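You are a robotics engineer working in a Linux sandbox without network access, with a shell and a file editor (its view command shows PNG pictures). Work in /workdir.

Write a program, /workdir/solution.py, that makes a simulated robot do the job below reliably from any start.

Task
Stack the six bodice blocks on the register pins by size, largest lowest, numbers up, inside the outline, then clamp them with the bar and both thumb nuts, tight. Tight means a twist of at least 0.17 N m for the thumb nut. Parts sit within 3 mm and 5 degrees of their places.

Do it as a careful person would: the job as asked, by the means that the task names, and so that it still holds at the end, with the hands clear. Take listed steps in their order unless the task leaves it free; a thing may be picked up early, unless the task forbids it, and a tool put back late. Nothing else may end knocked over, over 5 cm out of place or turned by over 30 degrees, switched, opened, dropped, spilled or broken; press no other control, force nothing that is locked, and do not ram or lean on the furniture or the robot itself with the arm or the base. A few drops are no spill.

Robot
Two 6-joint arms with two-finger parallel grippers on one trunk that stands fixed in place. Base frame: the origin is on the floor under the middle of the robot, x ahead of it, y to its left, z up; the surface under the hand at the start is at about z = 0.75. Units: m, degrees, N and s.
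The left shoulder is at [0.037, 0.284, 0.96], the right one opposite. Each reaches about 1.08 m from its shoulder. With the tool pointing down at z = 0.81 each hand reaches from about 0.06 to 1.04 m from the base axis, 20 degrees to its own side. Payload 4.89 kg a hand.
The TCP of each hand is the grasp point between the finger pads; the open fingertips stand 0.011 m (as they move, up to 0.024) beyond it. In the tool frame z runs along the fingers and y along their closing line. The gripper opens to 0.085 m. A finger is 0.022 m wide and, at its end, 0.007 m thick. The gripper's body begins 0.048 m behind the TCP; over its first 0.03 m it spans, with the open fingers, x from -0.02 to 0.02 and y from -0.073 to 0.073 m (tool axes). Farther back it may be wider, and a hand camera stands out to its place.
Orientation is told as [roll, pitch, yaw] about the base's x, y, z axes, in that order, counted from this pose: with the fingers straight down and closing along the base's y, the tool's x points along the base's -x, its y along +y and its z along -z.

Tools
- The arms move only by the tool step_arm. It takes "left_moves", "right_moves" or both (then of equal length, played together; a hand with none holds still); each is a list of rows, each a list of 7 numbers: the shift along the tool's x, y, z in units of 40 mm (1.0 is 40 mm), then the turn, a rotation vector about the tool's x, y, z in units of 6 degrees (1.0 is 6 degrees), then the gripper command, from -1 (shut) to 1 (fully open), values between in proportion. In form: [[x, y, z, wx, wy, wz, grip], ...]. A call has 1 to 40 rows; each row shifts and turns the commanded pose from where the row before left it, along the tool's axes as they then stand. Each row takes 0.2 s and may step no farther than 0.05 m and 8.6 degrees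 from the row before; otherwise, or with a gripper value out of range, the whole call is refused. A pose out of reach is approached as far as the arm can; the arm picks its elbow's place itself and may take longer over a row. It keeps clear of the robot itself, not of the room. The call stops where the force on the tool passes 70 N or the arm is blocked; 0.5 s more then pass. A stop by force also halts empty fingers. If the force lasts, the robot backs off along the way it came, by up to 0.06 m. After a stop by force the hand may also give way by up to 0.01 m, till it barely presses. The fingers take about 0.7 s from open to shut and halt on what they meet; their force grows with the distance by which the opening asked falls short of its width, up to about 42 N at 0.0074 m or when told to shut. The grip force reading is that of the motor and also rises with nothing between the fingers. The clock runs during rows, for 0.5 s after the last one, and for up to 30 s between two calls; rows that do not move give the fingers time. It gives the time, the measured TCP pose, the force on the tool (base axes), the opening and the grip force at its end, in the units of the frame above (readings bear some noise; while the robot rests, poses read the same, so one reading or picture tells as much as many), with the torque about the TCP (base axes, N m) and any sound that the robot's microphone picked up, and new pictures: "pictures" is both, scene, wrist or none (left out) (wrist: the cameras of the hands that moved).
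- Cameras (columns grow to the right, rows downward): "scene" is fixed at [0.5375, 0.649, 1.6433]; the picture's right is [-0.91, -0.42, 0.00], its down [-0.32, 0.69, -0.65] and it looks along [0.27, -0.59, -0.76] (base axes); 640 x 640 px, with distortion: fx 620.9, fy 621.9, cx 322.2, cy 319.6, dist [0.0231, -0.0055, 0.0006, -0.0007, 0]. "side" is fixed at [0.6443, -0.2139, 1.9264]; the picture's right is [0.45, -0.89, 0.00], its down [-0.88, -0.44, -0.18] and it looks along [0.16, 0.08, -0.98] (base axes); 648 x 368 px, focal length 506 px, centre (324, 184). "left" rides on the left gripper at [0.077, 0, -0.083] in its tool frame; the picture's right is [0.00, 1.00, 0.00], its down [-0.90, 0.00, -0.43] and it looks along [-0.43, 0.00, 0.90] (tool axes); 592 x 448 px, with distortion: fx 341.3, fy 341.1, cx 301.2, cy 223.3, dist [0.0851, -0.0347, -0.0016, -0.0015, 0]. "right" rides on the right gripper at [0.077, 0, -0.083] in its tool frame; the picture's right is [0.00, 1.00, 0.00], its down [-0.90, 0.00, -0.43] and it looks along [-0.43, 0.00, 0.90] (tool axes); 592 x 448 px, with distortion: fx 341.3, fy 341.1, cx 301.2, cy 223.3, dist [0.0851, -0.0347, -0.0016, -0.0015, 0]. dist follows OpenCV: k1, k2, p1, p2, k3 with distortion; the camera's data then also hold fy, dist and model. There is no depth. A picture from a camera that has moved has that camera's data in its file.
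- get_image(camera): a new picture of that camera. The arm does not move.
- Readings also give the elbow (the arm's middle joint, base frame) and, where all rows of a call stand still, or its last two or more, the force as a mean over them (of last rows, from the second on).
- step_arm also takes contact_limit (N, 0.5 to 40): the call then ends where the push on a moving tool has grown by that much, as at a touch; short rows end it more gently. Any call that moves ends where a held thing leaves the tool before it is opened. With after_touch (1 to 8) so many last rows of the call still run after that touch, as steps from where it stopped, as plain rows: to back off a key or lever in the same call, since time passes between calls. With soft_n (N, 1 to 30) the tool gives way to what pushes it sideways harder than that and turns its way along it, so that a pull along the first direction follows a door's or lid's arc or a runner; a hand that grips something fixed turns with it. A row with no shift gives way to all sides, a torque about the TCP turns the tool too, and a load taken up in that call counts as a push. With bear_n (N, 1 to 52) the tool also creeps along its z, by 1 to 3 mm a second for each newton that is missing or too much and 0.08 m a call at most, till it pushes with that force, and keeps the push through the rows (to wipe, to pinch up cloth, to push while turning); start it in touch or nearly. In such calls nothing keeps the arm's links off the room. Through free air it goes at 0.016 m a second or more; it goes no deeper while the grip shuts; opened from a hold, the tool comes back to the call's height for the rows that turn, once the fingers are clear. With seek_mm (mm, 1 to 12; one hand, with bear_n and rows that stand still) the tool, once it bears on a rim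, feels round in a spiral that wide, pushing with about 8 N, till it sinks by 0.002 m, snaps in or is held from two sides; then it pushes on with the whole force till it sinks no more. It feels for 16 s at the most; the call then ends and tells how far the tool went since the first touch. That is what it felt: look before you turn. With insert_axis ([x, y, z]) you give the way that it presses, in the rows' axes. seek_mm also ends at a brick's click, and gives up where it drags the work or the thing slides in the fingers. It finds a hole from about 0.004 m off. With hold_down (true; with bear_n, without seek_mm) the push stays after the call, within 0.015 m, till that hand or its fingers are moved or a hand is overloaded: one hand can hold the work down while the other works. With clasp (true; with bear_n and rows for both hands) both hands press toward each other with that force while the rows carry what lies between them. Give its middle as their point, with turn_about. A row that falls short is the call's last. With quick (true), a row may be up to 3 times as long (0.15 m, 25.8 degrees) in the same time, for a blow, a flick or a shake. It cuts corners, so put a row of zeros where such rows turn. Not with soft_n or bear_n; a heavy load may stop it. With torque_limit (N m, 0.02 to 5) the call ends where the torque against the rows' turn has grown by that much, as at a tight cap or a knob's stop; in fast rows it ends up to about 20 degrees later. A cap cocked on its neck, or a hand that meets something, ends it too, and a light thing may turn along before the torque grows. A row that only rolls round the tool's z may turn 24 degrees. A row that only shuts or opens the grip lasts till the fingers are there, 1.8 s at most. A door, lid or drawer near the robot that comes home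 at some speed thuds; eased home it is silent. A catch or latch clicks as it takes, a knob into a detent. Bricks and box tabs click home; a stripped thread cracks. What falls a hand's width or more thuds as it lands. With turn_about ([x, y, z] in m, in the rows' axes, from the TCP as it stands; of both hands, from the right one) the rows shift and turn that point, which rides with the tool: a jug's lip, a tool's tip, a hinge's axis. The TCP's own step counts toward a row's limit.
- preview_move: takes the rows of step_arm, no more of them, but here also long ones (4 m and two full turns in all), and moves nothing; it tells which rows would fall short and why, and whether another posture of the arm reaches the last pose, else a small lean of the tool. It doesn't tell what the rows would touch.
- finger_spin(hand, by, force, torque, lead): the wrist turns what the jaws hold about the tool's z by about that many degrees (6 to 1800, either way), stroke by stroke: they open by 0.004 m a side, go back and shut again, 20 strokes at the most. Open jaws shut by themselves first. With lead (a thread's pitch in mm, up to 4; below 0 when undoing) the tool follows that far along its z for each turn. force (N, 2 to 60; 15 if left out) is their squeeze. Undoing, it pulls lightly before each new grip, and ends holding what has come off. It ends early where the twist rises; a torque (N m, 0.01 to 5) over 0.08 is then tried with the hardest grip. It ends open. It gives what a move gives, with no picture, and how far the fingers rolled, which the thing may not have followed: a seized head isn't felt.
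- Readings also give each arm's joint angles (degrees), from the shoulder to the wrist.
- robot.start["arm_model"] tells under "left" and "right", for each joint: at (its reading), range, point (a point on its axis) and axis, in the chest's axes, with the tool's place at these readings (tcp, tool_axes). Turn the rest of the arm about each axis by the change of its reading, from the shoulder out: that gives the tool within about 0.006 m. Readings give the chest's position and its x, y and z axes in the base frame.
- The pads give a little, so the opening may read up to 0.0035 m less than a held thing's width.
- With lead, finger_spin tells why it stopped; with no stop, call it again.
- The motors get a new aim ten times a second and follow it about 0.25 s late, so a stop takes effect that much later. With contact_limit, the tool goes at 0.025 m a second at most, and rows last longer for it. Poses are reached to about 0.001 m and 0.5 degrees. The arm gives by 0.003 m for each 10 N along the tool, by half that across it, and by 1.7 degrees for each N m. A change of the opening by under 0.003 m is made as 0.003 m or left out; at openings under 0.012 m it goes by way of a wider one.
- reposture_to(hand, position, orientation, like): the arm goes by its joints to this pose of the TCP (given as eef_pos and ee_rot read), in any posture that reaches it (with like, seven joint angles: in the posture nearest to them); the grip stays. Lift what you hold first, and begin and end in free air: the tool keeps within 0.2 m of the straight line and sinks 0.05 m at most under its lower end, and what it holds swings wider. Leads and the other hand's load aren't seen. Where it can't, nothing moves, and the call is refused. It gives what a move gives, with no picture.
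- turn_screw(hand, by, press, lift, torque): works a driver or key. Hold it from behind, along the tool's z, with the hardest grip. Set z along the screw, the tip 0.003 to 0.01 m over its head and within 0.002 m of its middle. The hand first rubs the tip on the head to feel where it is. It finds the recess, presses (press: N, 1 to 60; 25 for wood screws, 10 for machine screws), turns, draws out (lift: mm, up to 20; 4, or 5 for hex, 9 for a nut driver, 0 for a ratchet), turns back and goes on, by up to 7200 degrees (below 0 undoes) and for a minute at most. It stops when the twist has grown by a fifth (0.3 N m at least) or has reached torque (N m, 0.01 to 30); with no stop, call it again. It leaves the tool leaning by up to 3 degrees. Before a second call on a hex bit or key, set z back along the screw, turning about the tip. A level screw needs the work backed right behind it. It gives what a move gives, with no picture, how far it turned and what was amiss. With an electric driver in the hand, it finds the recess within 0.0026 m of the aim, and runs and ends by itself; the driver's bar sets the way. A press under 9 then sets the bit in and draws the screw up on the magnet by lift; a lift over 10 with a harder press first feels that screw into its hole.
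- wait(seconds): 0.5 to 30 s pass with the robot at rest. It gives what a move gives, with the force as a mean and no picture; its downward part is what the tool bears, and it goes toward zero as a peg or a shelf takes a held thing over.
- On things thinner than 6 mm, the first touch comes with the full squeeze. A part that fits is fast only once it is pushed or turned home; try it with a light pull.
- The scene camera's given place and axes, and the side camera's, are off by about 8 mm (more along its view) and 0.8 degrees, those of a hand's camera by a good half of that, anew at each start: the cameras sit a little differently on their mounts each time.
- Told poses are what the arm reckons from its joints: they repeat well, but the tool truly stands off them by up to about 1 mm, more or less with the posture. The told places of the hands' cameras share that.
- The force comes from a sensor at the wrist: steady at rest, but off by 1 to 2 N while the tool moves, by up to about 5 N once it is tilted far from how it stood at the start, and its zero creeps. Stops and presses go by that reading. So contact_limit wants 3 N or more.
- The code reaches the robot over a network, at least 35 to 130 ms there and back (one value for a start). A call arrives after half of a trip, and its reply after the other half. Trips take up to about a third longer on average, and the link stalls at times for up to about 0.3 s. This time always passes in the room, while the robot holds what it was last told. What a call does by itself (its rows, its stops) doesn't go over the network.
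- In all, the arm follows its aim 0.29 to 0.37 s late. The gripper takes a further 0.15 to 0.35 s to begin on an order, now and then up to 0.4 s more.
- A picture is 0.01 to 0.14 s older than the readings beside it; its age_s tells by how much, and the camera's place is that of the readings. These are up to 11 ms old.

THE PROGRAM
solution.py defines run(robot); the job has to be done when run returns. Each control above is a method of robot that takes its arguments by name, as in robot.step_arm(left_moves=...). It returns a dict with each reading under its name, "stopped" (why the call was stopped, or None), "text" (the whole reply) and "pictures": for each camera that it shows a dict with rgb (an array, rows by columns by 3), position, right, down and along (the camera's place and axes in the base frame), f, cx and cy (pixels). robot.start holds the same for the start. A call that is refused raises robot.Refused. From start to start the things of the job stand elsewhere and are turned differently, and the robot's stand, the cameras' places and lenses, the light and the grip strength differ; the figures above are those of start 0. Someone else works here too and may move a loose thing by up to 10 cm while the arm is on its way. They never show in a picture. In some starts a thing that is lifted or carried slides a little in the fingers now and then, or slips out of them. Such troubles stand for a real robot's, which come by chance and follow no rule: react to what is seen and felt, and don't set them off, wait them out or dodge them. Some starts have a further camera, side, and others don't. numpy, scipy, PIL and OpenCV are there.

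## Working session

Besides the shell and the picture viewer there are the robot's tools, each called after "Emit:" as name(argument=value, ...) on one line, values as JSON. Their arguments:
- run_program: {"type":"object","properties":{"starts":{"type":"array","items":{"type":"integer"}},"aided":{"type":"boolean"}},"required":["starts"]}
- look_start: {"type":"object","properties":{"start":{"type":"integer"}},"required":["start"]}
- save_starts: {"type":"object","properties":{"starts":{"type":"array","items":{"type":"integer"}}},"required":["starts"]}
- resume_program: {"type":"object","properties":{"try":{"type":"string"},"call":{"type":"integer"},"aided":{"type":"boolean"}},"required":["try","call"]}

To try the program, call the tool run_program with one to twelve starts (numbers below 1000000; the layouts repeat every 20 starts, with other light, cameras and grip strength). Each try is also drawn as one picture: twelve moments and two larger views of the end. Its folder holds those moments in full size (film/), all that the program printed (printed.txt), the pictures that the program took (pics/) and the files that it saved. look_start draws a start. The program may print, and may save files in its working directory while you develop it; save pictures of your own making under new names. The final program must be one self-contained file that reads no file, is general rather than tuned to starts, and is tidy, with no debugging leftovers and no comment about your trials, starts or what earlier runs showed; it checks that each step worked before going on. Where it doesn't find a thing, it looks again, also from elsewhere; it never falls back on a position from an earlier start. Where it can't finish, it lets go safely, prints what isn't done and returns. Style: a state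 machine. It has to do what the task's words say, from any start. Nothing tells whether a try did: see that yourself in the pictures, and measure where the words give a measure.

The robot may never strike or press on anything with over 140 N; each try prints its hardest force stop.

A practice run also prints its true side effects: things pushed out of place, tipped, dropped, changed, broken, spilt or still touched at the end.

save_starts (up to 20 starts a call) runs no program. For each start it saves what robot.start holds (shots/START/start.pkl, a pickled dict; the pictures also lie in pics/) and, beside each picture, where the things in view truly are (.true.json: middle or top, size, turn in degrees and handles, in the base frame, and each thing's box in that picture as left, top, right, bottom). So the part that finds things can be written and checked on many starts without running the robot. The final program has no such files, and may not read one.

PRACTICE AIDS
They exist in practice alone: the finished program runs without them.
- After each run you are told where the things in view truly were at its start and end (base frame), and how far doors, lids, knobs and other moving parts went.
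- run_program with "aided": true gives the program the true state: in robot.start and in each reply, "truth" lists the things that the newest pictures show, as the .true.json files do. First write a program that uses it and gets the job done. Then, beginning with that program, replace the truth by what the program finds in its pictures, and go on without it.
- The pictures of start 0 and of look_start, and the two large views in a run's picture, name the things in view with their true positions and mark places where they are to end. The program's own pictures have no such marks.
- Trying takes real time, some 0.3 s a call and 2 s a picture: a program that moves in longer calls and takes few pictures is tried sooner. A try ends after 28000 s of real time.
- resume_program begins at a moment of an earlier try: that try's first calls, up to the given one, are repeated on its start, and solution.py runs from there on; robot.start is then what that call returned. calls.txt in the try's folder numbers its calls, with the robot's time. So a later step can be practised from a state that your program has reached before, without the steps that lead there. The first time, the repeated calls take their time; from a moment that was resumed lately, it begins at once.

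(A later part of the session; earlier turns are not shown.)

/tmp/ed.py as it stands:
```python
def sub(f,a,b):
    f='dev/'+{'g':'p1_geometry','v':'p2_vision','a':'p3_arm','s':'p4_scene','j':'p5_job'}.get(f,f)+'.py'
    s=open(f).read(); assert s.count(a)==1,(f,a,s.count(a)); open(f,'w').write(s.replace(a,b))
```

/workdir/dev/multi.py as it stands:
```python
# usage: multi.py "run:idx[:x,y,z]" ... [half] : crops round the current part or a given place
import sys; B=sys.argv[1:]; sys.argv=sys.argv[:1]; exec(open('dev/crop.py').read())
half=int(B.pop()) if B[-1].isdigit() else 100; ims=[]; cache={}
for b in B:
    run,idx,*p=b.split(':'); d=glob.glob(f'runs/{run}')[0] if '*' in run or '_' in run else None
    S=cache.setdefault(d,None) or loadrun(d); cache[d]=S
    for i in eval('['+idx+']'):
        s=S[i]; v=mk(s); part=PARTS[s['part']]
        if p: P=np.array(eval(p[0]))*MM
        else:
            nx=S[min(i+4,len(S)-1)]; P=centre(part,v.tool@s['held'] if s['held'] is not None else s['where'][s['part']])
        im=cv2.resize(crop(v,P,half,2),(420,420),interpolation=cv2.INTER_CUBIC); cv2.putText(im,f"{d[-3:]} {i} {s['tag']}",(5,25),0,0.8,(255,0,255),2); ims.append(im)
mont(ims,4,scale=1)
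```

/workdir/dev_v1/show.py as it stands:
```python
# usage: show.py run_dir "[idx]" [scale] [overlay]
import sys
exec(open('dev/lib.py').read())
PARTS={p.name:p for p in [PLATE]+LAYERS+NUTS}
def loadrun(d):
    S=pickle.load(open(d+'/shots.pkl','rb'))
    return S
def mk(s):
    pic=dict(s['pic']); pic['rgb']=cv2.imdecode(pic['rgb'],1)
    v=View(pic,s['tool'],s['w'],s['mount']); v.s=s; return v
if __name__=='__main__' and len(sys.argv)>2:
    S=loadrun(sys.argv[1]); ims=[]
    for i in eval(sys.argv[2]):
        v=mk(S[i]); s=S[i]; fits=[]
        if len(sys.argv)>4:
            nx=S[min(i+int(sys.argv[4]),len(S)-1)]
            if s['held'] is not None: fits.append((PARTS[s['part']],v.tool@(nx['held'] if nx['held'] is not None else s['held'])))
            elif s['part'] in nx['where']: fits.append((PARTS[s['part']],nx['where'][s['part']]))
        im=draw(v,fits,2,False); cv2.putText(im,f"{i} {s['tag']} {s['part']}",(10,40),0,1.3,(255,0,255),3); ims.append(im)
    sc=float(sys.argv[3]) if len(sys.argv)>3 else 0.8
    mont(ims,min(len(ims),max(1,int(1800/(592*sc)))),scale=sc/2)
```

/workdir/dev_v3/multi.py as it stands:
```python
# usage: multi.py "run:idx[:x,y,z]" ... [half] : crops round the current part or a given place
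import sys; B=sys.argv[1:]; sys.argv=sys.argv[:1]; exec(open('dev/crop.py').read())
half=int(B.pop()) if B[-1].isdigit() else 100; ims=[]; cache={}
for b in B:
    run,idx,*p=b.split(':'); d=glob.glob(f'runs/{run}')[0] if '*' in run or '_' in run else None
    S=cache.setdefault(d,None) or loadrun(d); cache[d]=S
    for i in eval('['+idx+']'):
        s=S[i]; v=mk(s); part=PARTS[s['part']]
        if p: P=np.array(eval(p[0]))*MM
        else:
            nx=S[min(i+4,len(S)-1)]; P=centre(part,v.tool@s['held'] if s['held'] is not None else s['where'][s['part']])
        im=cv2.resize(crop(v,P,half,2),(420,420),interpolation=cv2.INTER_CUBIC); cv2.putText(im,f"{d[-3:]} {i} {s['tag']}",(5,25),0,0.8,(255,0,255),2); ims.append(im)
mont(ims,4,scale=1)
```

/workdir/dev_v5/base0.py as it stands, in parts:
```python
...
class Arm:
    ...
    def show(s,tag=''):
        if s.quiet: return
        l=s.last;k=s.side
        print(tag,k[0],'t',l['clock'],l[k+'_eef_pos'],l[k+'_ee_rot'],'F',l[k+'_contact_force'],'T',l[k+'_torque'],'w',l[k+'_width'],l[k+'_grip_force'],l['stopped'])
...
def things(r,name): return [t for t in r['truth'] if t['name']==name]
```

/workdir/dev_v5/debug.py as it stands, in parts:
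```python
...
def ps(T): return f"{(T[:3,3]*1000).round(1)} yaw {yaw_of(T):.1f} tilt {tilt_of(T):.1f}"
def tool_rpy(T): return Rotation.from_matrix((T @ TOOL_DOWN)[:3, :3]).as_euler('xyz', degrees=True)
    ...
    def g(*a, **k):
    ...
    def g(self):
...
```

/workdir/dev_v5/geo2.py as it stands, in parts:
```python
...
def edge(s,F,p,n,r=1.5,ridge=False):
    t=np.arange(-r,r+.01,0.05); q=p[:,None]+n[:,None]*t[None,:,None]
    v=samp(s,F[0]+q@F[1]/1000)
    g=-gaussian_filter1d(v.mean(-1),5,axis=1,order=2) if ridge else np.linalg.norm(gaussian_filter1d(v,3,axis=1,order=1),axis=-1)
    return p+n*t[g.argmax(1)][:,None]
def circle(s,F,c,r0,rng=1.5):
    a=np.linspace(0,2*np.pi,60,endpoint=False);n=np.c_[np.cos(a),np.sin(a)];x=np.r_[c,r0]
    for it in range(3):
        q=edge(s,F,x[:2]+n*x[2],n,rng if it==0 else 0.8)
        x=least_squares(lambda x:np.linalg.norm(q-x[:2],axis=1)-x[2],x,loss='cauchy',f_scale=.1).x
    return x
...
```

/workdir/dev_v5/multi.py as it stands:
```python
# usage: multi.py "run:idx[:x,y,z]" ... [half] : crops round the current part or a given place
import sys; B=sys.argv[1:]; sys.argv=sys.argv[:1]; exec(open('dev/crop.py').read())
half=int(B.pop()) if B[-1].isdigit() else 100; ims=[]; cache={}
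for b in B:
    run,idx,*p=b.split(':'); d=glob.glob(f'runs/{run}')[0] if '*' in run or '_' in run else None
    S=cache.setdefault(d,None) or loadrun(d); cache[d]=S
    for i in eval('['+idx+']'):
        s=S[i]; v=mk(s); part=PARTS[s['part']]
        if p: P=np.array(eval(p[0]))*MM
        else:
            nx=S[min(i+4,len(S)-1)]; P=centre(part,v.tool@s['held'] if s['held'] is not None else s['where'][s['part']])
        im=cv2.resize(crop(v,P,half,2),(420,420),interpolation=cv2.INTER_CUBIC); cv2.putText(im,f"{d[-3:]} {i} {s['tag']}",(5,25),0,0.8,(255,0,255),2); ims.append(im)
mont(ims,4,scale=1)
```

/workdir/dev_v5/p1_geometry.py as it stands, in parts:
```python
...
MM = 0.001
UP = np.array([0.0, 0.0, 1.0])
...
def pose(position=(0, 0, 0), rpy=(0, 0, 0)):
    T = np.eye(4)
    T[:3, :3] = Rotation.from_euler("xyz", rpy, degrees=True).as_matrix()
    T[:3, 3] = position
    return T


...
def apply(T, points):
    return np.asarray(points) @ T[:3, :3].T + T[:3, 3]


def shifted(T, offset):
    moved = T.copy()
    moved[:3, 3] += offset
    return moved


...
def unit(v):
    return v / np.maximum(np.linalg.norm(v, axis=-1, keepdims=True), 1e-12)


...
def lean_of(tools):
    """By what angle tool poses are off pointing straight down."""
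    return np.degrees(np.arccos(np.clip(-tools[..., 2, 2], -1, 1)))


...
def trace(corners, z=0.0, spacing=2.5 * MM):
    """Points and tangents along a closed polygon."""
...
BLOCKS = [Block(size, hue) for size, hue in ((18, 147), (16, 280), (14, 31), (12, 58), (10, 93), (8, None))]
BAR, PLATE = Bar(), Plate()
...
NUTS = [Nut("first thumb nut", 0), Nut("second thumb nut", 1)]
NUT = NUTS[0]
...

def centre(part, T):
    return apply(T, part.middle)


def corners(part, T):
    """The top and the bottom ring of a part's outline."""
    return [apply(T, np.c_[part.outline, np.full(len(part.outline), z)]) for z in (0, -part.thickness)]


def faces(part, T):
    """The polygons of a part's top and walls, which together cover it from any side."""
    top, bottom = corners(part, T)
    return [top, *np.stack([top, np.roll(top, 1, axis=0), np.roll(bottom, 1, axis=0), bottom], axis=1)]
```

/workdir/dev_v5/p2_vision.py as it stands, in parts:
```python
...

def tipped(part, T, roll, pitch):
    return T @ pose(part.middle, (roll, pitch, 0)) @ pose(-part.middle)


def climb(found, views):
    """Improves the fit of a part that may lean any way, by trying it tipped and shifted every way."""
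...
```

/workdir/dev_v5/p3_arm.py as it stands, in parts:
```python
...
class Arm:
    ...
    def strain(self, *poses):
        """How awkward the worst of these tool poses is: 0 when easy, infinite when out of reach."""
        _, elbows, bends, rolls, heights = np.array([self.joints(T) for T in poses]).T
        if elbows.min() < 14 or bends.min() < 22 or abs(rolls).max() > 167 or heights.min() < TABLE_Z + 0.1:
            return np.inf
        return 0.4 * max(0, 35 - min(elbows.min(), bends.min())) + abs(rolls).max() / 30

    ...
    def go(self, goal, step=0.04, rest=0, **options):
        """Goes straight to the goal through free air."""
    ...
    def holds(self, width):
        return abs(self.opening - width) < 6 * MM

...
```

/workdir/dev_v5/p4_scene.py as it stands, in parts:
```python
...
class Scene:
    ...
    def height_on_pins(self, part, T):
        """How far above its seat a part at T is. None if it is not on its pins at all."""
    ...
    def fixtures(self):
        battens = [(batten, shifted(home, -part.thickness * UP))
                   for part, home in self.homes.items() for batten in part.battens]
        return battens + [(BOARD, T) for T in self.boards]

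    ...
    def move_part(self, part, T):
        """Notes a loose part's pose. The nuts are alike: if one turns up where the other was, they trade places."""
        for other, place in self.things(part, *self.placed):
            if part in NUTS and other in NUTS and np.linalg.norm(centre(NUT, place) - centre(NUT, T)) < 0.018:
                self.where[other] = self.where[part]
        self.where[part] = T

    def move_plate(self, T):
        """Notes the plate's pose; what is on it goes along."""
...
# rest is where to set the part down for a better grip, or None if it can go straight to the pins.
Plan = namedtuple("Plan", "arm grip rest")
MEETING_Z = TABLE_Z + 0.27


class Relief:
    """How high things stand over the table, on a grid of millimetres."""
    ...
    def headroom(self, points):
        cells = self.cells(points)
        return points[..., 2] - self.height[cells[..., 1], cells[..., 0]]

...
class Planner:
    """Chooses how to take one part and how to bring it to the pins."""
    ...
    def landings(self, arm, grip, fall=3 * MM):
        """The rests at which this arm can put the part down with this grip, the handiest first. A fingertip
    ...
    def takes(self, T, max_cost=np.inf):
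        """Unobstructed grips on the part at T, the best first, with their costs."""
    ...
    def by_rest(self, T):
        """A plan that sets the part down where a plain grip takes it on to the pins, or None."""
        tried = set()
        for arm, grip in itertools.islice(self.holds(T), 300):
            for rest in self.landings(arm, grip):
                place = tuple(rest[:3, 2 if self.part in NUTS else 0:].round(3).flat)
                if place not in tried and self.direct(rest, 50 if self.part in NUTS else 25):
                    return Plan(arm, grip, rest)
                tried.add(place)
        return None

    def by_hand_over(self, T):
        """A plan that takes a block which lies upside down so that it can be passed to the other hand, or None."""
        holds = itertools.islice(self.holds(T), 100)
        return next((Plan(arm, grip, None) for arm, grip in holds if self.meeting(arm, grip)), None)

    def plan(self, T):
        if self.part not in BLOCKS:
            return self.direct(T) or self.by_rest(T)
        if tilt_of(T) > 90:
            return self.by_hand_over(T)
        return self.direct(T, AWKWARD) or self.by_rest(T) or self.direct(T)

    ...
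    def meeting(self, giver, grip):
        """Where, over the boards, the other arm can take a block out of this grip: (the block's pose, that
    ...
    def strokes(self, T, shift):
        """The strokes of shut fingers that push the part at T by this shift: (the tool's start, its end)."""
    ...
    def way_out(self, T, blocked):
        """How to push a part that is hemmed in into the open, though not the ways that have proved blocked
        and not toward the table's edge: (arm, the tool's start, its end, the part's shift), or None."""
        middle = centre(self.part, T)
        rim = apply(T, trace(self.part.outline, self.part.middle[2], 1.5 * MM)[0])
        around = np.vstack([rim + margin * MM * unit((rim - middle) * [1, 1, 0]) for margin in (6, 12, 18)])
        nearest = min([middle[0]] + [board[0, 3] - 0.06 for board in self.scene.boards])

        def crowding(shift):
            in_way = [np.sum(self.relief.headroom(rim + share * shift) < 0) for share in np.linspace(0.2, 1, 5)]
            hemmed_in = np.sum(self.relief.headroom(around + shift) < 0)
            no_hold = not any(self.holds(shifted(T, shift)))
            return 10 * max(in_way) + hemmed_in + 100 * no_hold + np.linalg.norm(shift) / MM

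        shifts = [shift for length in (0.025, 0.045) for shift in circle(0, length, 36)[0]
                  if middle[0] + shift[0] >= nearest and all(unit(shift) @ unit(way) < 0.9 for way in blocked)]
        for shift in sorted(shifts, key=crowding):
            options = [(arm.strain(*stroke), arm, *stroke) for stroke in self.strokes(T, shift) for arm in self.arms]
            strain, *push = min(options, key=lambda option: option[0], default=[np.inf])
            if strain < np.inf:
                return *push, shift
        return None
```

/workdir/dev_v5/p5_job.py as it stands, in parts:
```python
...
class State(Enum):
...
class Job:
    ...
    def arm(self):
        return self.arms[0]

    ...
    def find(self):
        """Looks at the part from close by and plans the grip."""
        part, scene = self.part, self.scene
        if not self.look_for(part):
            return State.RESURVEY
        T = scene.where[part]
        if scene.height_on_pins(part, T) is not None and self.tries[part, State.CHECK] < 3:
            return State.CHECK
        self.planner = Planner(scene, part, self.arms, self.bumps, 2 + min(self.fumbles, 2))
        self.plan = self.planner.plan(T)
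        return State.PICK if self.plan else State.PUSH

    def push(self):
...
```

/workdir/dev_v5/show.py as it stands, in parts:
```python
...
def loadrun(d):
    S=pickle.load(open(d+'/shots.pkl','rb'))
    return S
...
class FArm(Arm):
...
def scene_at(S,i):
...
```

```bash
cd /workdir && cat > /tmp/t5.py <<'EOF'
import sys; sys.argv=sys.argv[:1]; exec(open('dev/show.py').read())
S=loadrun('runs/038_start421'); sc=scene_at(S,118)
print([ps(b) for b in sc.boards], ps(sc.where[PLATE]))
for xy in [(705.6,131.9),(711.3,148.6),(721.7,176.2),(728,235),(680,150),(660,150),(740,0)]:
    z=750.2 if xy!=(740,0) else 759.2
    T=pose((xy[0]*MM,xy[1]*MM,z*MM),(180,0,0)); sc.where[NUT]=T
    P=Planner(sc,NUT,[FArm('left'),FArm('right')],[],2); t=time.time()
    H=list(P.holds(T)); p=P.plan(T)
    print(xy,'takes',len(list(P.takes(T))),'holds',len(H),'rests',len(P.rests),'plan',p and (p.arm.side,tool_rpy(T@p.grip.tool).round(),p.grip.cost),'%.1fs'%(time.time()-t))
    import collections
    print('   leans in first 300',sorted(collections.Counter(round(float(lean_of(T@g.tool))) for a,g in H[:300]).items()),' all',sorted(collections.Counter(round(float(lean_of(T@g.tool))) for a,g in H).items()))
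    print('   with landings',[(i,round(float(lean_of(T@g.tool)))) for i,(a,g) in enumerate(H) if next(P.landings(a,g),None) is not None][:6])
EOF
python3 /tmp/t5.py; python3 dev/multi.py 038_start421:102,103,118,134:712,150,755 130
```

```text
['[839.9 430.5 758.8] yaw -85.6 tilt 0.0', '[798.5 -41.5 758.8] yaw -90.1 tilt 0.0'] [827.1 200.8 765.4] yaw -98.0 tilt 0.1
(705.6, 131.9) takes 2204 holds 3890 rests 2400 plan None 2.6s
   leans in first 300 [(0, 184), (7, 12), (8, 104)]  all [(0, 886), (7, 106), (8, 1111), (15, 642), (22, 42), (23, 392), (30, 276), (37, 8), (38, 240), (45, 108), (52, 79)]
   with landings [(3571, 52), (3572, 52), (3573, 52), (3574, 52), (3575, 52), (3576, 52)]
(711.3, 148.6) takes 2088 holds 3623 rests 2400 plan None 2.4s
   leans in first 300 [(0, 176), (7, 12), (8, 112)]  all [(0, 880), (7, 112), (8, 1094), (15, 580), (22, 40), (23, 352), (30, 237), (37, 8), (38, 194), (45, 72), (52, 54)]
   with landings [(3391, 52), (3392, 52), (3393, 52), (3394, 52), (3395, 52), (3396, 52)]
(721.7, 176.2) takes 1141 holds 1801 rests 2400 plan None 1.7s
   leans in first 300 [(0, 166), (7, 14), (8, 108), (15, 12)]  all [(0, 576), (7, 67), (8, 562), (15, 249), (22, 14), (23, 126), (30, 68), (38, 60), (45, 45), (52, 34)]
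   with landings [(1696, 52), (1697, 52), (1698, 52), (1699, 52), (1700, 52), (1701, 52)]
(728, 235) takes 1627 holds 1900 rests 2400 plan None 2.2s
   leans in first 300 [(0, 116), (7, 17), (8, 151), (15, 16)]  all [(0, 388), (7, 66), (8, 598), (15, 350), (22, 28), (23, 171), (30, 96), (37, 2), (38, 103), (45, 56), (52, 42)]
   with landings [(1756, 52), (1757, 52), (1758, 52), (1759, 52), (1760, 52), (1761, 52)]
(680, 150) takes 2288 holds 3962 rests 2400 plan None 2.4s
   leans in first 300 [(0, 176), (7, 12), (8, 112)]  all [(0, 880), (7, 112), (8, 1120), (15, 656), (22, 42), (23, 402), (30, 272), (37, 8), (38, 252), (45, 130), (52, 88)]
   with landings [(3608, 52), (3609, 52), (3610, 52), (3611, 52), (3612, 52), (3613, 52)]
(660, 150) takes 2354 holds 4110 rests 2400 plan None 2.5s
   leans in first 300 [(0, 176), (7, 12), (8, 112)]  all [(0, 880), (7, 112), (8, 1128), (15, 712), (22, 42), (23, 420), (30, 288), (37, 8), (38, 268), (45, 136), (52, 116)]
   with landings [(3714, 52), (3715, 52), (3716, 52), (3717, 52), (3718, 52), (3719, 52)]
(740, 0) takes 2772 holds 4736 rests 2400 plan None 2.7s
   leans in first 300 [(0, 220), (7, 8), (8, 72)]  all [(0, 1320), (7, 128), (8, 1280), (15, 704), (22, 42), (23, 462), (30, 264), (37, 8), (38, 248), (45, 176), (52, 104)]
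   with landings [(4040, 45), (4041, 45), (4042, 45), (4043, 45), (4044, 45), (4045, 45)]
```

View /workdir/v/a.png

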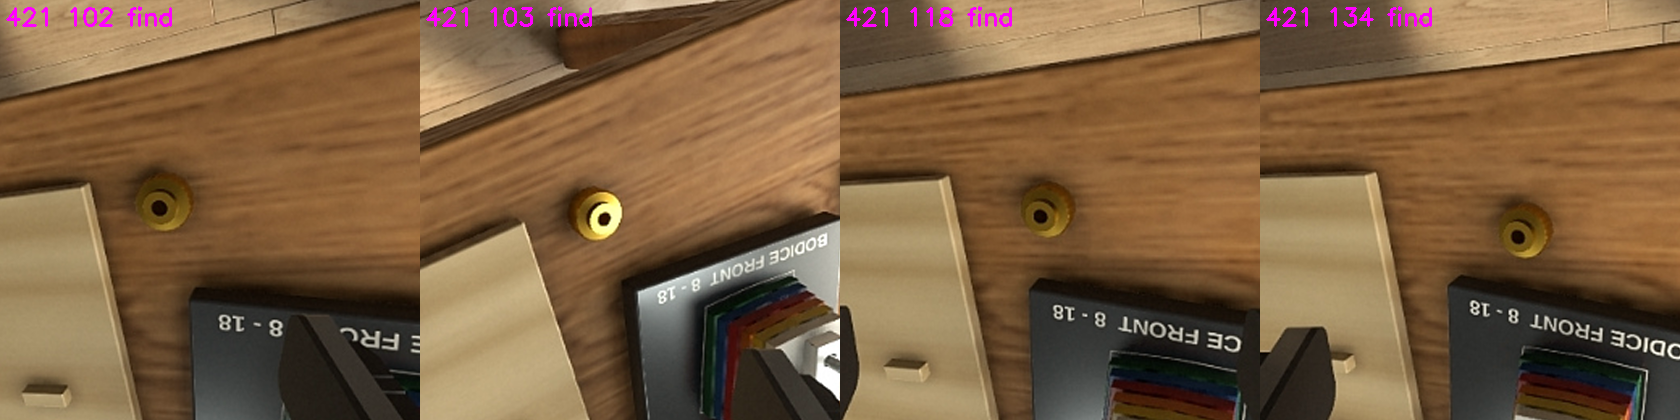

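```bash
cd /workdir && cat > /tmp/e6.py <<'EOF'
exec(open('/tmp/ed.py').read())
sub('s','''        for arm, grip in itertools.islice(self.holds(T), 300):
            for rest in self.landings(arm, grip):
''','''        for arm, grip in self.holds(T):
            for rest in self.landings(arm, grip):
''')
sub('s','''        holds = itertools.islice(self.holds(T), 100)
        return next((Plan(arm, grip, None) for arm, grip in holds if self.meeting(arm, grip)), None)
''','''        return next((Plan(arm, grip, None) for arm, grip in self.holds(T) if self.meeting(arm, grip)), None)
''')
EOF
python3 /tmp/e6.py; cat > dev/t_rand.py <<'EOF'
# usage: t_rand.py seed kinds n : plans for random fallen poses
import sys; A=sys.argv[:]; sys.argv=sys.argv[:1]; exec(open('dev/show.py').read())
import collections
cv2.setNumThreads(1)
rng=np.random.default_rng(int(A[1])); kinds=A[2].split(','); N=int(A[3])
runs=sorted(glob.glob('runs/037*')+glob.glob('runs/038*')); arms=[FArm('left'),FArm('right')]
stat=collections.defaultdict(list); cache={}
for n in range(N):
  for kind in kinds:
    run=runs[rng.integers(len(runs))]
    if run not in cache: cache[run]=[{k:v for k,v in s.items() if k!='pic'} for s in loadrun(run)]
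    S=cache[run]; part={'n':NUTS[rng.integers(2)],'b':BLOCKS[rng.integers(6)],'r':BAR}[kind[0]]
    i=next((k for k,s in enumerate(S) if s['tag']=='find' and s['part']==part.name),None)
    if i is None: continue
    sc=scene_at(S,i); rel=Relief(sc.where[PLATE][:3,3],sc.things(part)+sc.fixtures())
    rpy={'u':(0,0,0),'d':(0,180,0),'s':(0,90,0),'f':(0,-90,0),'c':(0,43,0)}[kind[1]]
    for _ in range(3000):
        a=rng.uniform(); xy=(a*sc.where[part][:2,3]+(1-a)*sc.where[PLATE][:2,3])+rng.normal(0,0.045,2)
        T=pose([*xy,0],(0,0,rng.uniform(0,360)))@pose(rpy=rpy)
        if part in NUTS: pts=np.vstack([circle(-UP*z,r,24)[0] for z,r in ((0,.012),(.0095,.012),(.014,.007),(0,.003),(.014,.003))])
        else: pts=np.vstack([trace(part.outline,z)[0]*[s,s,1] for z in (0,-part.thickness) for s in (1,.7,.4)])
        P0=apply(T,pts); g=P0[:,2]-rel.headroom(P0)
        if xy[0]<sc.boards[0][0,3]-0.17: continue
        if np.ptp(g)<1e-3 and g.max()<0.77: T[2,3]=g.max()-P0[:,2].min(); break
        if part in BLOCKS and g.max()<0.7675:
            from scipy.spatial import Delaunay
            top=P0[g>g.max()-1.5e-3][:,:2]
            try:
                if Delaunay(top).find_simplex(centre(part,T)[:2])>=0: T[2,3]=g.max()-P0[:,2].min(); break
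            except Exception: pass
    else: continue
    sc.where[part]=T; t=time.time(); P=Planner(sc,part,arms,[],2); p=P.plan(T); t=time.time()-t
    r='push' if not p else 'rest' if p.rest is not None else 'direct'
    if not p:
        h=sum(1 for _ in P.holds(T)); w=P.way_out(T,[]); r='push' if w else 'NONE'
        if w:
            T2=shifted(T,w[3]); sc.where[part]=T2; r+='+' if Planner(sc,part,arms,[],2).plan(T2) else '-'
        print(kind,run[-3:],part.name,ps(T),'plate',(sc.where[PLATE][:2,3]*1000).round(),'holds',h,r,'%.0fs'%t,flush=True)
    stat[kind].append((r,t))
for k,v in stat.items(): print(k,dict(collections.Counter(r for r,_ in v)),'max %.0fs'%max(t for _,t in v))
EOF
(timeout 560 python3 dev/t_rand.py 1 nd,ns,nu,nc 22 > /tmp/o1 2>&1 &  timeout 560 python3 dev/t_rand.py 2 bu,bd,ru,rf,rd 22 > /tmp/o2 2>&1; wait); cat /tmp/o1 /tmp/o2
```

```text
nd 411 second thumb nut [800.9 235.3 750. ] yaw 38.0 tilt 180.0 plate [704. 253.] holds 139 push- 0s
ns 406 first thumb nut [723.4  67.5 762. ] yaw -60.1 tilt 90.0 plate [813. 103.] holds 0 push+ 0s
nd {'rest': 21, 'push-': 1} max 6s
ns {'direct': 18, 'rest': 2, 'push+': 1} max 0s
nu {'direct': 22} max 0s
nc {'direct': 22} max 0s
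rd 418 clamp bar [728.6 332.5 758.9] yaw 90.1 tilt 180.0 plate [787. 150.] holds 0 push- 0s
rf 418 clamp bar [731.8 343.9 766.7] yaw 140.6 tilt 90.0 plate [787. 150.] holds 4 push- 0s
rd 414 clamp bar [840.9 284.1 750. ] yaw -73.6 tilt 180.0 plate [911. 181.] holds 0 push- 0s
rd 402 clamp bar [708.5 348.2 759. ] yaw 149.8 tilt 180.0 plate [727.  90.] holds 0 push- 0s
rf 401 clamp bar [793.7 350.7 766.7] yaw 169.5 tilt 90.0 plate [828. 201.] holds 54 push- 0s
rd 404 clamp bar [741.  403.8 759.1] yaw 25.7 tilt 180.0 plate [788. 200.] holds 0 push- 0s
rd 400 clamp bar [776.5 291.8 758.9] yaw 12.4 tilt 180.0 plate [833. 102.] holds 0 push- 0s
rd 409 clamp bar [706.4 402.7 758.9] yaw -17.2 tilt 180.0 plate [781. 252.] holds 0 push- 0s
rd 410 clamp bar [844.5 316.2 758.9] yaw 66.2 tilt 180.0 plate [822. 148.] holds 0 push- 0s
rf 423 clamp bar [666.6 258.1 766.8] yaw 70.7 tilt 90.0 plate [722. 144.] holds 94 push+ 0s
rd 408 clamp bar [699.5 251.9 758.9] yaw -21.6 tilt 180.0 plate [771. 101.] holds 0 push- 0s
rf 408 clamp bar [683.5 128.5 757.8] yaw 154.3 tilt 90.0 plate [771. 101.] holds 68 push- 0s
rd 421 clamp bar [707.6 350.2 750. ] yaw -177.2 tilt 180.0 plate [827. 201.] holds 0 push- 0s
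rd 403 clamp bar [634.7 108.8 750. ] yaw 12.7 tilt 180.0 plate [721. 144.] holds 0 push- 0s
rf 421 clamp bar [803.5 370.3 766.7] yaw -60.0 tilt 90.0 plate [827. 201.] holds 22 push+ 0s
rd 407 clamp bar [574.2 110.9 750. ] yaw 117.8 tilt 180.0 plate [688. 100.] holds 0 push- 0s
rd 400 clamp bar [854.4 194.2 758.9] yaw -93.5 tilt 180.0 plate [833. 102.] holds 0 push- 0s
rf 423 clamp bar [621.2 209.1 757.8] yaw 86.3 tilt 90.0 plate [722. 144.] holds 16 push- 0s
rd 410 clamp bar [689.8 174.7 750. ] yaw -88.6 tilt 180.0 plate [822. 148.] holds 0 push- 0s
rf 405 clamp bar [707.  412.8 766.7] yaw -173.6 tilt 90.0 plate [737. 250.] holds 10 push+ 0s
rd 410 clamp bar [812.7 299.6 758.9] yaw 7.3 tilt 180.0 plate [822. 148.] holds 0 push- 0s
rd 408 clamp bar [712.6 171.4 750. ] yaw -99.6 tilt 180.0 plate [771. 101.] holds 0 push- 0s
rf 410 clamp bar [791.6 182.9 773.3] yaw 84.6 tilt 90.0 plate [822. 148.] holds 38 push- 0s
rd 423 clamp bar [650.7 266.7 759. ] yaw 135.4 tilt 180.0 plate [722. 144.] holds 0 push- 0s
rf 414 clamp bar [928.7 233.9 773.2] yaw 63.8 tilt 90.0 plate [911. 181.] holds 4 push- 0s
rd 421 clamp bar [709.3 245.5 750. ] yaw -111.1 tilt 180.0 plate [827. 201.] holds 0 push- 0s
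rd 421 clamp bar [810.8 357.6 758.9] yaw 17.0 tilt 180.0 plate [827. 201.] holds 0 push- 0s
rd 408 clamp bar [676.5 137.2 750. ] yaw 154.0 tilt 180.0 plate [771. 101.] holds 0 push- 0s
rf 410 clamp bar [791.7 427.9 766.7] yaw 147.6 tilt 90.0 plate [822. 148.] holds 22 push+ 0s
rd 416 clamp bar [771.7 431.8 758.9] yaw 96.6 tilt 180.0 plate [830. 259.] holds 0 push- 0s
rf 406 clamp bar [841.7 220.9 766.7] yaw 128.0 tilt 90.0 plate [812. 103.] holds 8 push- 0s
rd 410 clamp bar [816.9 312.7 758.9] yaw -76.6 tilt 180.0 plate [822. 148.] holds 0 push- 0s
rd 415 clamp bar [808.1 285.7 765.9] yaw -103.4 tilt 180.0 plate [793. 228.] holds 0 push- 0s
bu {'direct': 18, 'rest': 4} max 0s
bd {'direct': 22} max 0s
ru {'direct': 22} max 0s
rf {'direct': 11, 'push-': 7, 'push+': 4} max 0s
rd {'push-': 22} max 0s
```

```bash
cd /workdir && cat > /tmp/e7.py <<'EOF'
exec(open('/tmp/ed.py').read())
sub('g','''def centre(part, T):
    return apply(T, part.middle)
''','''def centre(part, T):
    return apply(T, part.middle)


def tipped(part, T, roll, pitch):
    return T @ pose(part.middle, (roll, pitch, 0)) @ pose(-part.middle)


def alike(part, T):
    """The poses that are as good as T, the most upright first: the bar's two faces are the same."""
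    return sorted([T, tipped(part, T, 0, 180)], key=tilt_of) if part is BAR else [T]
''')
sub('v','''def tipped(part, T, roll, pitch):
    return T @ pose(part.middle, (roll, pitch, 0)) @ pose(-part.middle)


''','')
sub('s','''        self.where[part] = T

    def move_plate''','''        self.where[part] = alike(part, T)[0]

    def move_plate''')
sub('j','''        T = scene.where[part]
        if scene.height_on_pins(part, T) is not None and self.tries[part, State.CHECK] < 3:
            return State.CHECK
        self.planner = Planner(scene, part, self.arms, self.bumps, 2 + min(self.fumbles, 2))
        self.plan = self.planner.plan(T)
        return State.PICK if self.plan else State.PUSH
''','''        if scene.height_on_pins(part, scene.where[part]) is not None and self.tries[part, State.CHECK] < 3:
            return State.CHECK
        self.planner = Planner(scene, part, self.arms, self.bumps, 2 + min(self.fumbles, 2))
        for T in alike(part, scene.where[part]):
            self.plan = self.planner.plan(T)
            if self.plan:
                scene.where[part] = T
                return State.PICK
        return State.PUSH
''')
sub('s','''        shifts = [shift for length in (0.025, 0.045) for shift in circle(0, length, 36)[0]
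                  if middle[0] + shift[0] >= nearest and all(unit(shift) @ unit(way) < 0.9 for way in blocked)]
        for shift in sorted(shifts, key=crowding):
            options = [(arm.strain(*stroke), arm, *stroke) for stroke in self.strokes(T, shift) for arm in self.arms]
            strain, *push = min(options, key=lambda option: option[0], default=[np.inf])
            if strain < np.inf:
                return *push, shift
        return None
''','''        def easiest(shift):
            options = [Push(arm, *stroke, shift) for stroke in self.strokes(T, shift) for arm in self.arms]
            push = min(options, key=lambda push: push.arm.strain(push.start, push.end), default=None)
            return push if push and push.arm.strain(push.start, push.end) < np.inf else None

        def frees(push):
            return any(self.plan(after) for after in alike(self.part, shifted(T, push.shift)))

        shifts = [shift for length in (0.025, 0.045) for shift in circle(0, length, 36)[0]
                  if middle[0] + shift[0] >= nearest and all(unit(shift) @ unit(way) < 0.9 for way in blocked)]
        pushes = list(itertools.islice(filter(None, map(easiest, sorted(shifts, key=crowding))), 12))
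        return next(itertools.chain(filter(frees, pushes), pushes), None)
''')
sub('s','''        """How to push a part that is hemmed in into the open, though not the ways that have proved blocked
        and not toward the table's edge: (arm, the tool's start, its end, the part's shift), or None."""''','''        """How to push a part that is hemmed in into the open, though not the ways that have proved blocked
        and not toward the table's edge. None if it cannot be pushed."""''')
sub('s','''Plan = namedtuple("Plan", "arm grip rest")
''','''Plan = namedtuple("Plan", "arm grip rest")
# start and end are poses of the tool; shift is how far the part should go.
Push = namedtuple("Push", "arm start end shift")
''')
s=open('dev/t_rand.py').read()
s=s.replace("p=P.plan(T); t=","p=next(filter(None,map(P.plan,alike(part,T))),None); t=").replace("if Planner(sc,part,arms,[],2).plan(T2) else","if any(map(Planner(sc,part,arms,[],2).plan,alike(part,T2))) else").replace("w=P.way_out(T,[]);","t1=time.time(); w=P.way_out(alike(part,T)[0],[]); t+=time.time()-t1;")
open('dev/t_rand.py','w').write(s)
EOF
python3 /tmp/e7.py; (timeout 560 python3 dev/t_rand.py 3 nd,ns,nd,nc 40 > /tmp/o1 2>&1 &  timeout 560 python3 dev/t_rand.py 2 bu,bd,rf,rf,rd 40 > /tmp/o2 2>&1; wait); cat /tmp/o1 /tmp/o2
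```

```text
nd 416 first thumb nut [922.  226.2 750. ] yaw 145.4 tilt 180.0 plate [830. 258.] holds 48 push- 6s
ns 419 second thumb nut [647.3  66.6 762. ] yaw -76.4 tilt 90.0 plate [734.  99.] holds 0 push+ 1s
nd 404 first thumb nut [787.8 109.  750. ] yaw 24.5 tilt 180.0 plate [788. 200.] holds 0 push- 3s
nd 427 first thumb nut [602.8 108.6 750. ] yaw 26.3 tilt 180.0 plate [687.  99.] holds 132 push- 2s
ns 418 first thumb nut [703.2  77.6 762. ] yaw 110.4 tilt 90.0 plate [787. 150.] holds 0 push+ 2s
ns 403 second thumb nut [722.3  88.3 777.4] yaw -54.2 tilt 90.0 plate [721. 144.] holds 0 push+ 2s
nc 421 first thumb nut [732.5 177.7 765.1] yaw -109.7 tilt 43.0 plate [827. 201.] holds 0 push+ 1s
nd {'rest': 75, 'push-': 3} max 6s
ns {'direct': 36, 'push+': 3, 'rest': 1} max 2s
nc {'direct': 39, 'push+': 1} max 1s
rf 400 clamp bar [765.8 265.1 766.7] yaw -174.0 tilt 90.0 plate [833. 102.] holds 10 push+ 1s
rf 418 clamp bar [731.8 343.9 766.7] yaw 140.6 tilt 90.0 plate [787. 150.] holds 4 push+ 0s
rf 403 clamp bar [657.4 242.1 766.7] yaw 97.1 tilt 90.0 plate [721. 144.] holds 80 push+ 1s
rf 421 clamp bar [705.7 413.8 757.8] yaw 134.4 tilt 90.0 plate [827. 201.] holds 8 push- 1s
rd 403 clamp bar [634.7 108.8 750. ] yaw 12.7 tilt 180.0 plate [721. 144.] holds 0 push- 0s
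rf 403 clamp bar [615.2 178.5 757.8] yaw 157.7 tilt 90.0 plate [721. 144.] holds 38 push+ 0s
rf 423 clamp bar [621.2 209.1 757.8] yaw 86.3 tilt 90.0 plate [722. 144.] holds 16 push+ 1s
rf 405 clamp bar [707.  412.8 766.7] yaw -173.6 tilt 90.0 plate [737. 250.] holds 10 push+ 1s
rd 408 clamp bar [712.6 171.4 750. ] yaw -99.6 tilt 180.0 plate [771. 101.] holds 0 push+ 1s
rf 414 clamp bar [928.7 233.9 773.2] yaw 63.8 tilt 90.0 plate [911. 181.] holds 4 push- 2s
rf 416 clamp bar [725.7 387.1 766.7] yaw 102.9 tilt 90.0 plate [830. 259.] holds 4 push+ 0s
rf 417 clamp bar [615.6 350.5 766.8] yaw 45.2 tilt 90.0 plate [675. 195.] holds 4 push+ 1s
rf 421 clamp bar [829.7 351.2 766.7] yaw -165.6 tilt 90.0 plate [827. 201.] holds 24 push- 1s
rd 406 clamp bar [908.8  99.9 750. ] yaw -16.3 tilt 180.0 plate [812. 103.] holds 0 push- 4s
rf 404 clamp bar [739.8 358.1 766.9] yaw 2.5 tilt 90.0 plate [788. 200.] holds 10 push+ 1s
rf 407 clamp bar [786.7 181.4 757.8] yaw 179.3 tilt 90.0 plate [688. 100.] holds 28 push- 1s
rd 414 clamp bar [877.1 279.6 750. ] yaw -110.1 tilt 180.0 plate [911. 181.] holds 0 push+ 0s
rf 426 clamp bar [924.6 147.  757.8] yaw -137.8 tilt 90.0 plate [813. 103.] holds 24 push- 2s
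rf 408 clamp bar [726.1 280.6 766.7] yaw -110.3 tilt 90.0 plate [771. 101.] holds 4 push+ 0s
rd 416 clamp bar [733.3 324.9 750. ] yaw 95.4 tilt 180.0 plate [830. 259.] holds 0 push+ 1s
rf 406 clamp bar [822.2 295.9 766.7] yaw 1.3 tilt 90.0 plate [812. 103.] holds 24 push- 1s
rf 409 clamp bar [691.6 374.1 766.7] yaw 32.4 tilt 90.0 plate [781. 252.] holds 16 push+ 0s
rf 423 clamp bar [754.  172.3 772.6] yaw 98.5 tilt 90.0 plate [722. 144.] holds 0 push+ 1s
rf 413 clamp bar [656.8 331.7 766.7] yaw 95.7 tilt 90.0 plate [733. 195.] holds 4 push+ 0s
bd 421 block 18 [804.7 158.2 765.4] yaw 92.0 tilt 180.0 plate [827. 201.] holds 0 push+ 5s
bu {'direct': 33, 'rest': 7} max 0s
bd {'direct': 39, 'push+': 1} max 5s
rf {'push+': 13, 'direct': 61, 'push-': 6} max 2s
rd {'direct': 35, 'push-': 2, 'push+': 3} max 4s
```

```bash
cd /workdir && cat build.sh && ls && wc -l dev/p*.py && awk 'length>120{print FILENAME": "FNR}' dev/p*.py; python3 -m pyflakes dev/p1_geometry.py 2>&1 | head -3
```

```text
#!/bin/sh
cd /workdir; cat dev/p[0-9]_*.py > solution.py
[ "$1" = final ] || cat dev/debug.py >> solution.py
[ "$1" = stress ] && { echo "SEED = ${2:-0}" >> solution.py; cat dev/stress.py >> solution.py; }
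python3 -m py_compile solution.py && wc -l solution.py
__pycache__
build.sh
dev
dev_v1
dev_v2
dev_v3
dev_v4
dev_v5
pics
runs
shots
solution.py
start0
summ.py
v
  448 dev/p1_geometry.py
  370 dev/p2_vision.py
  189 dev/p3_arm.py
  405 dev/p4_scene.py
  465 dev/p5_job.py
 1877 total
python3.13: No module named pyflakes
```

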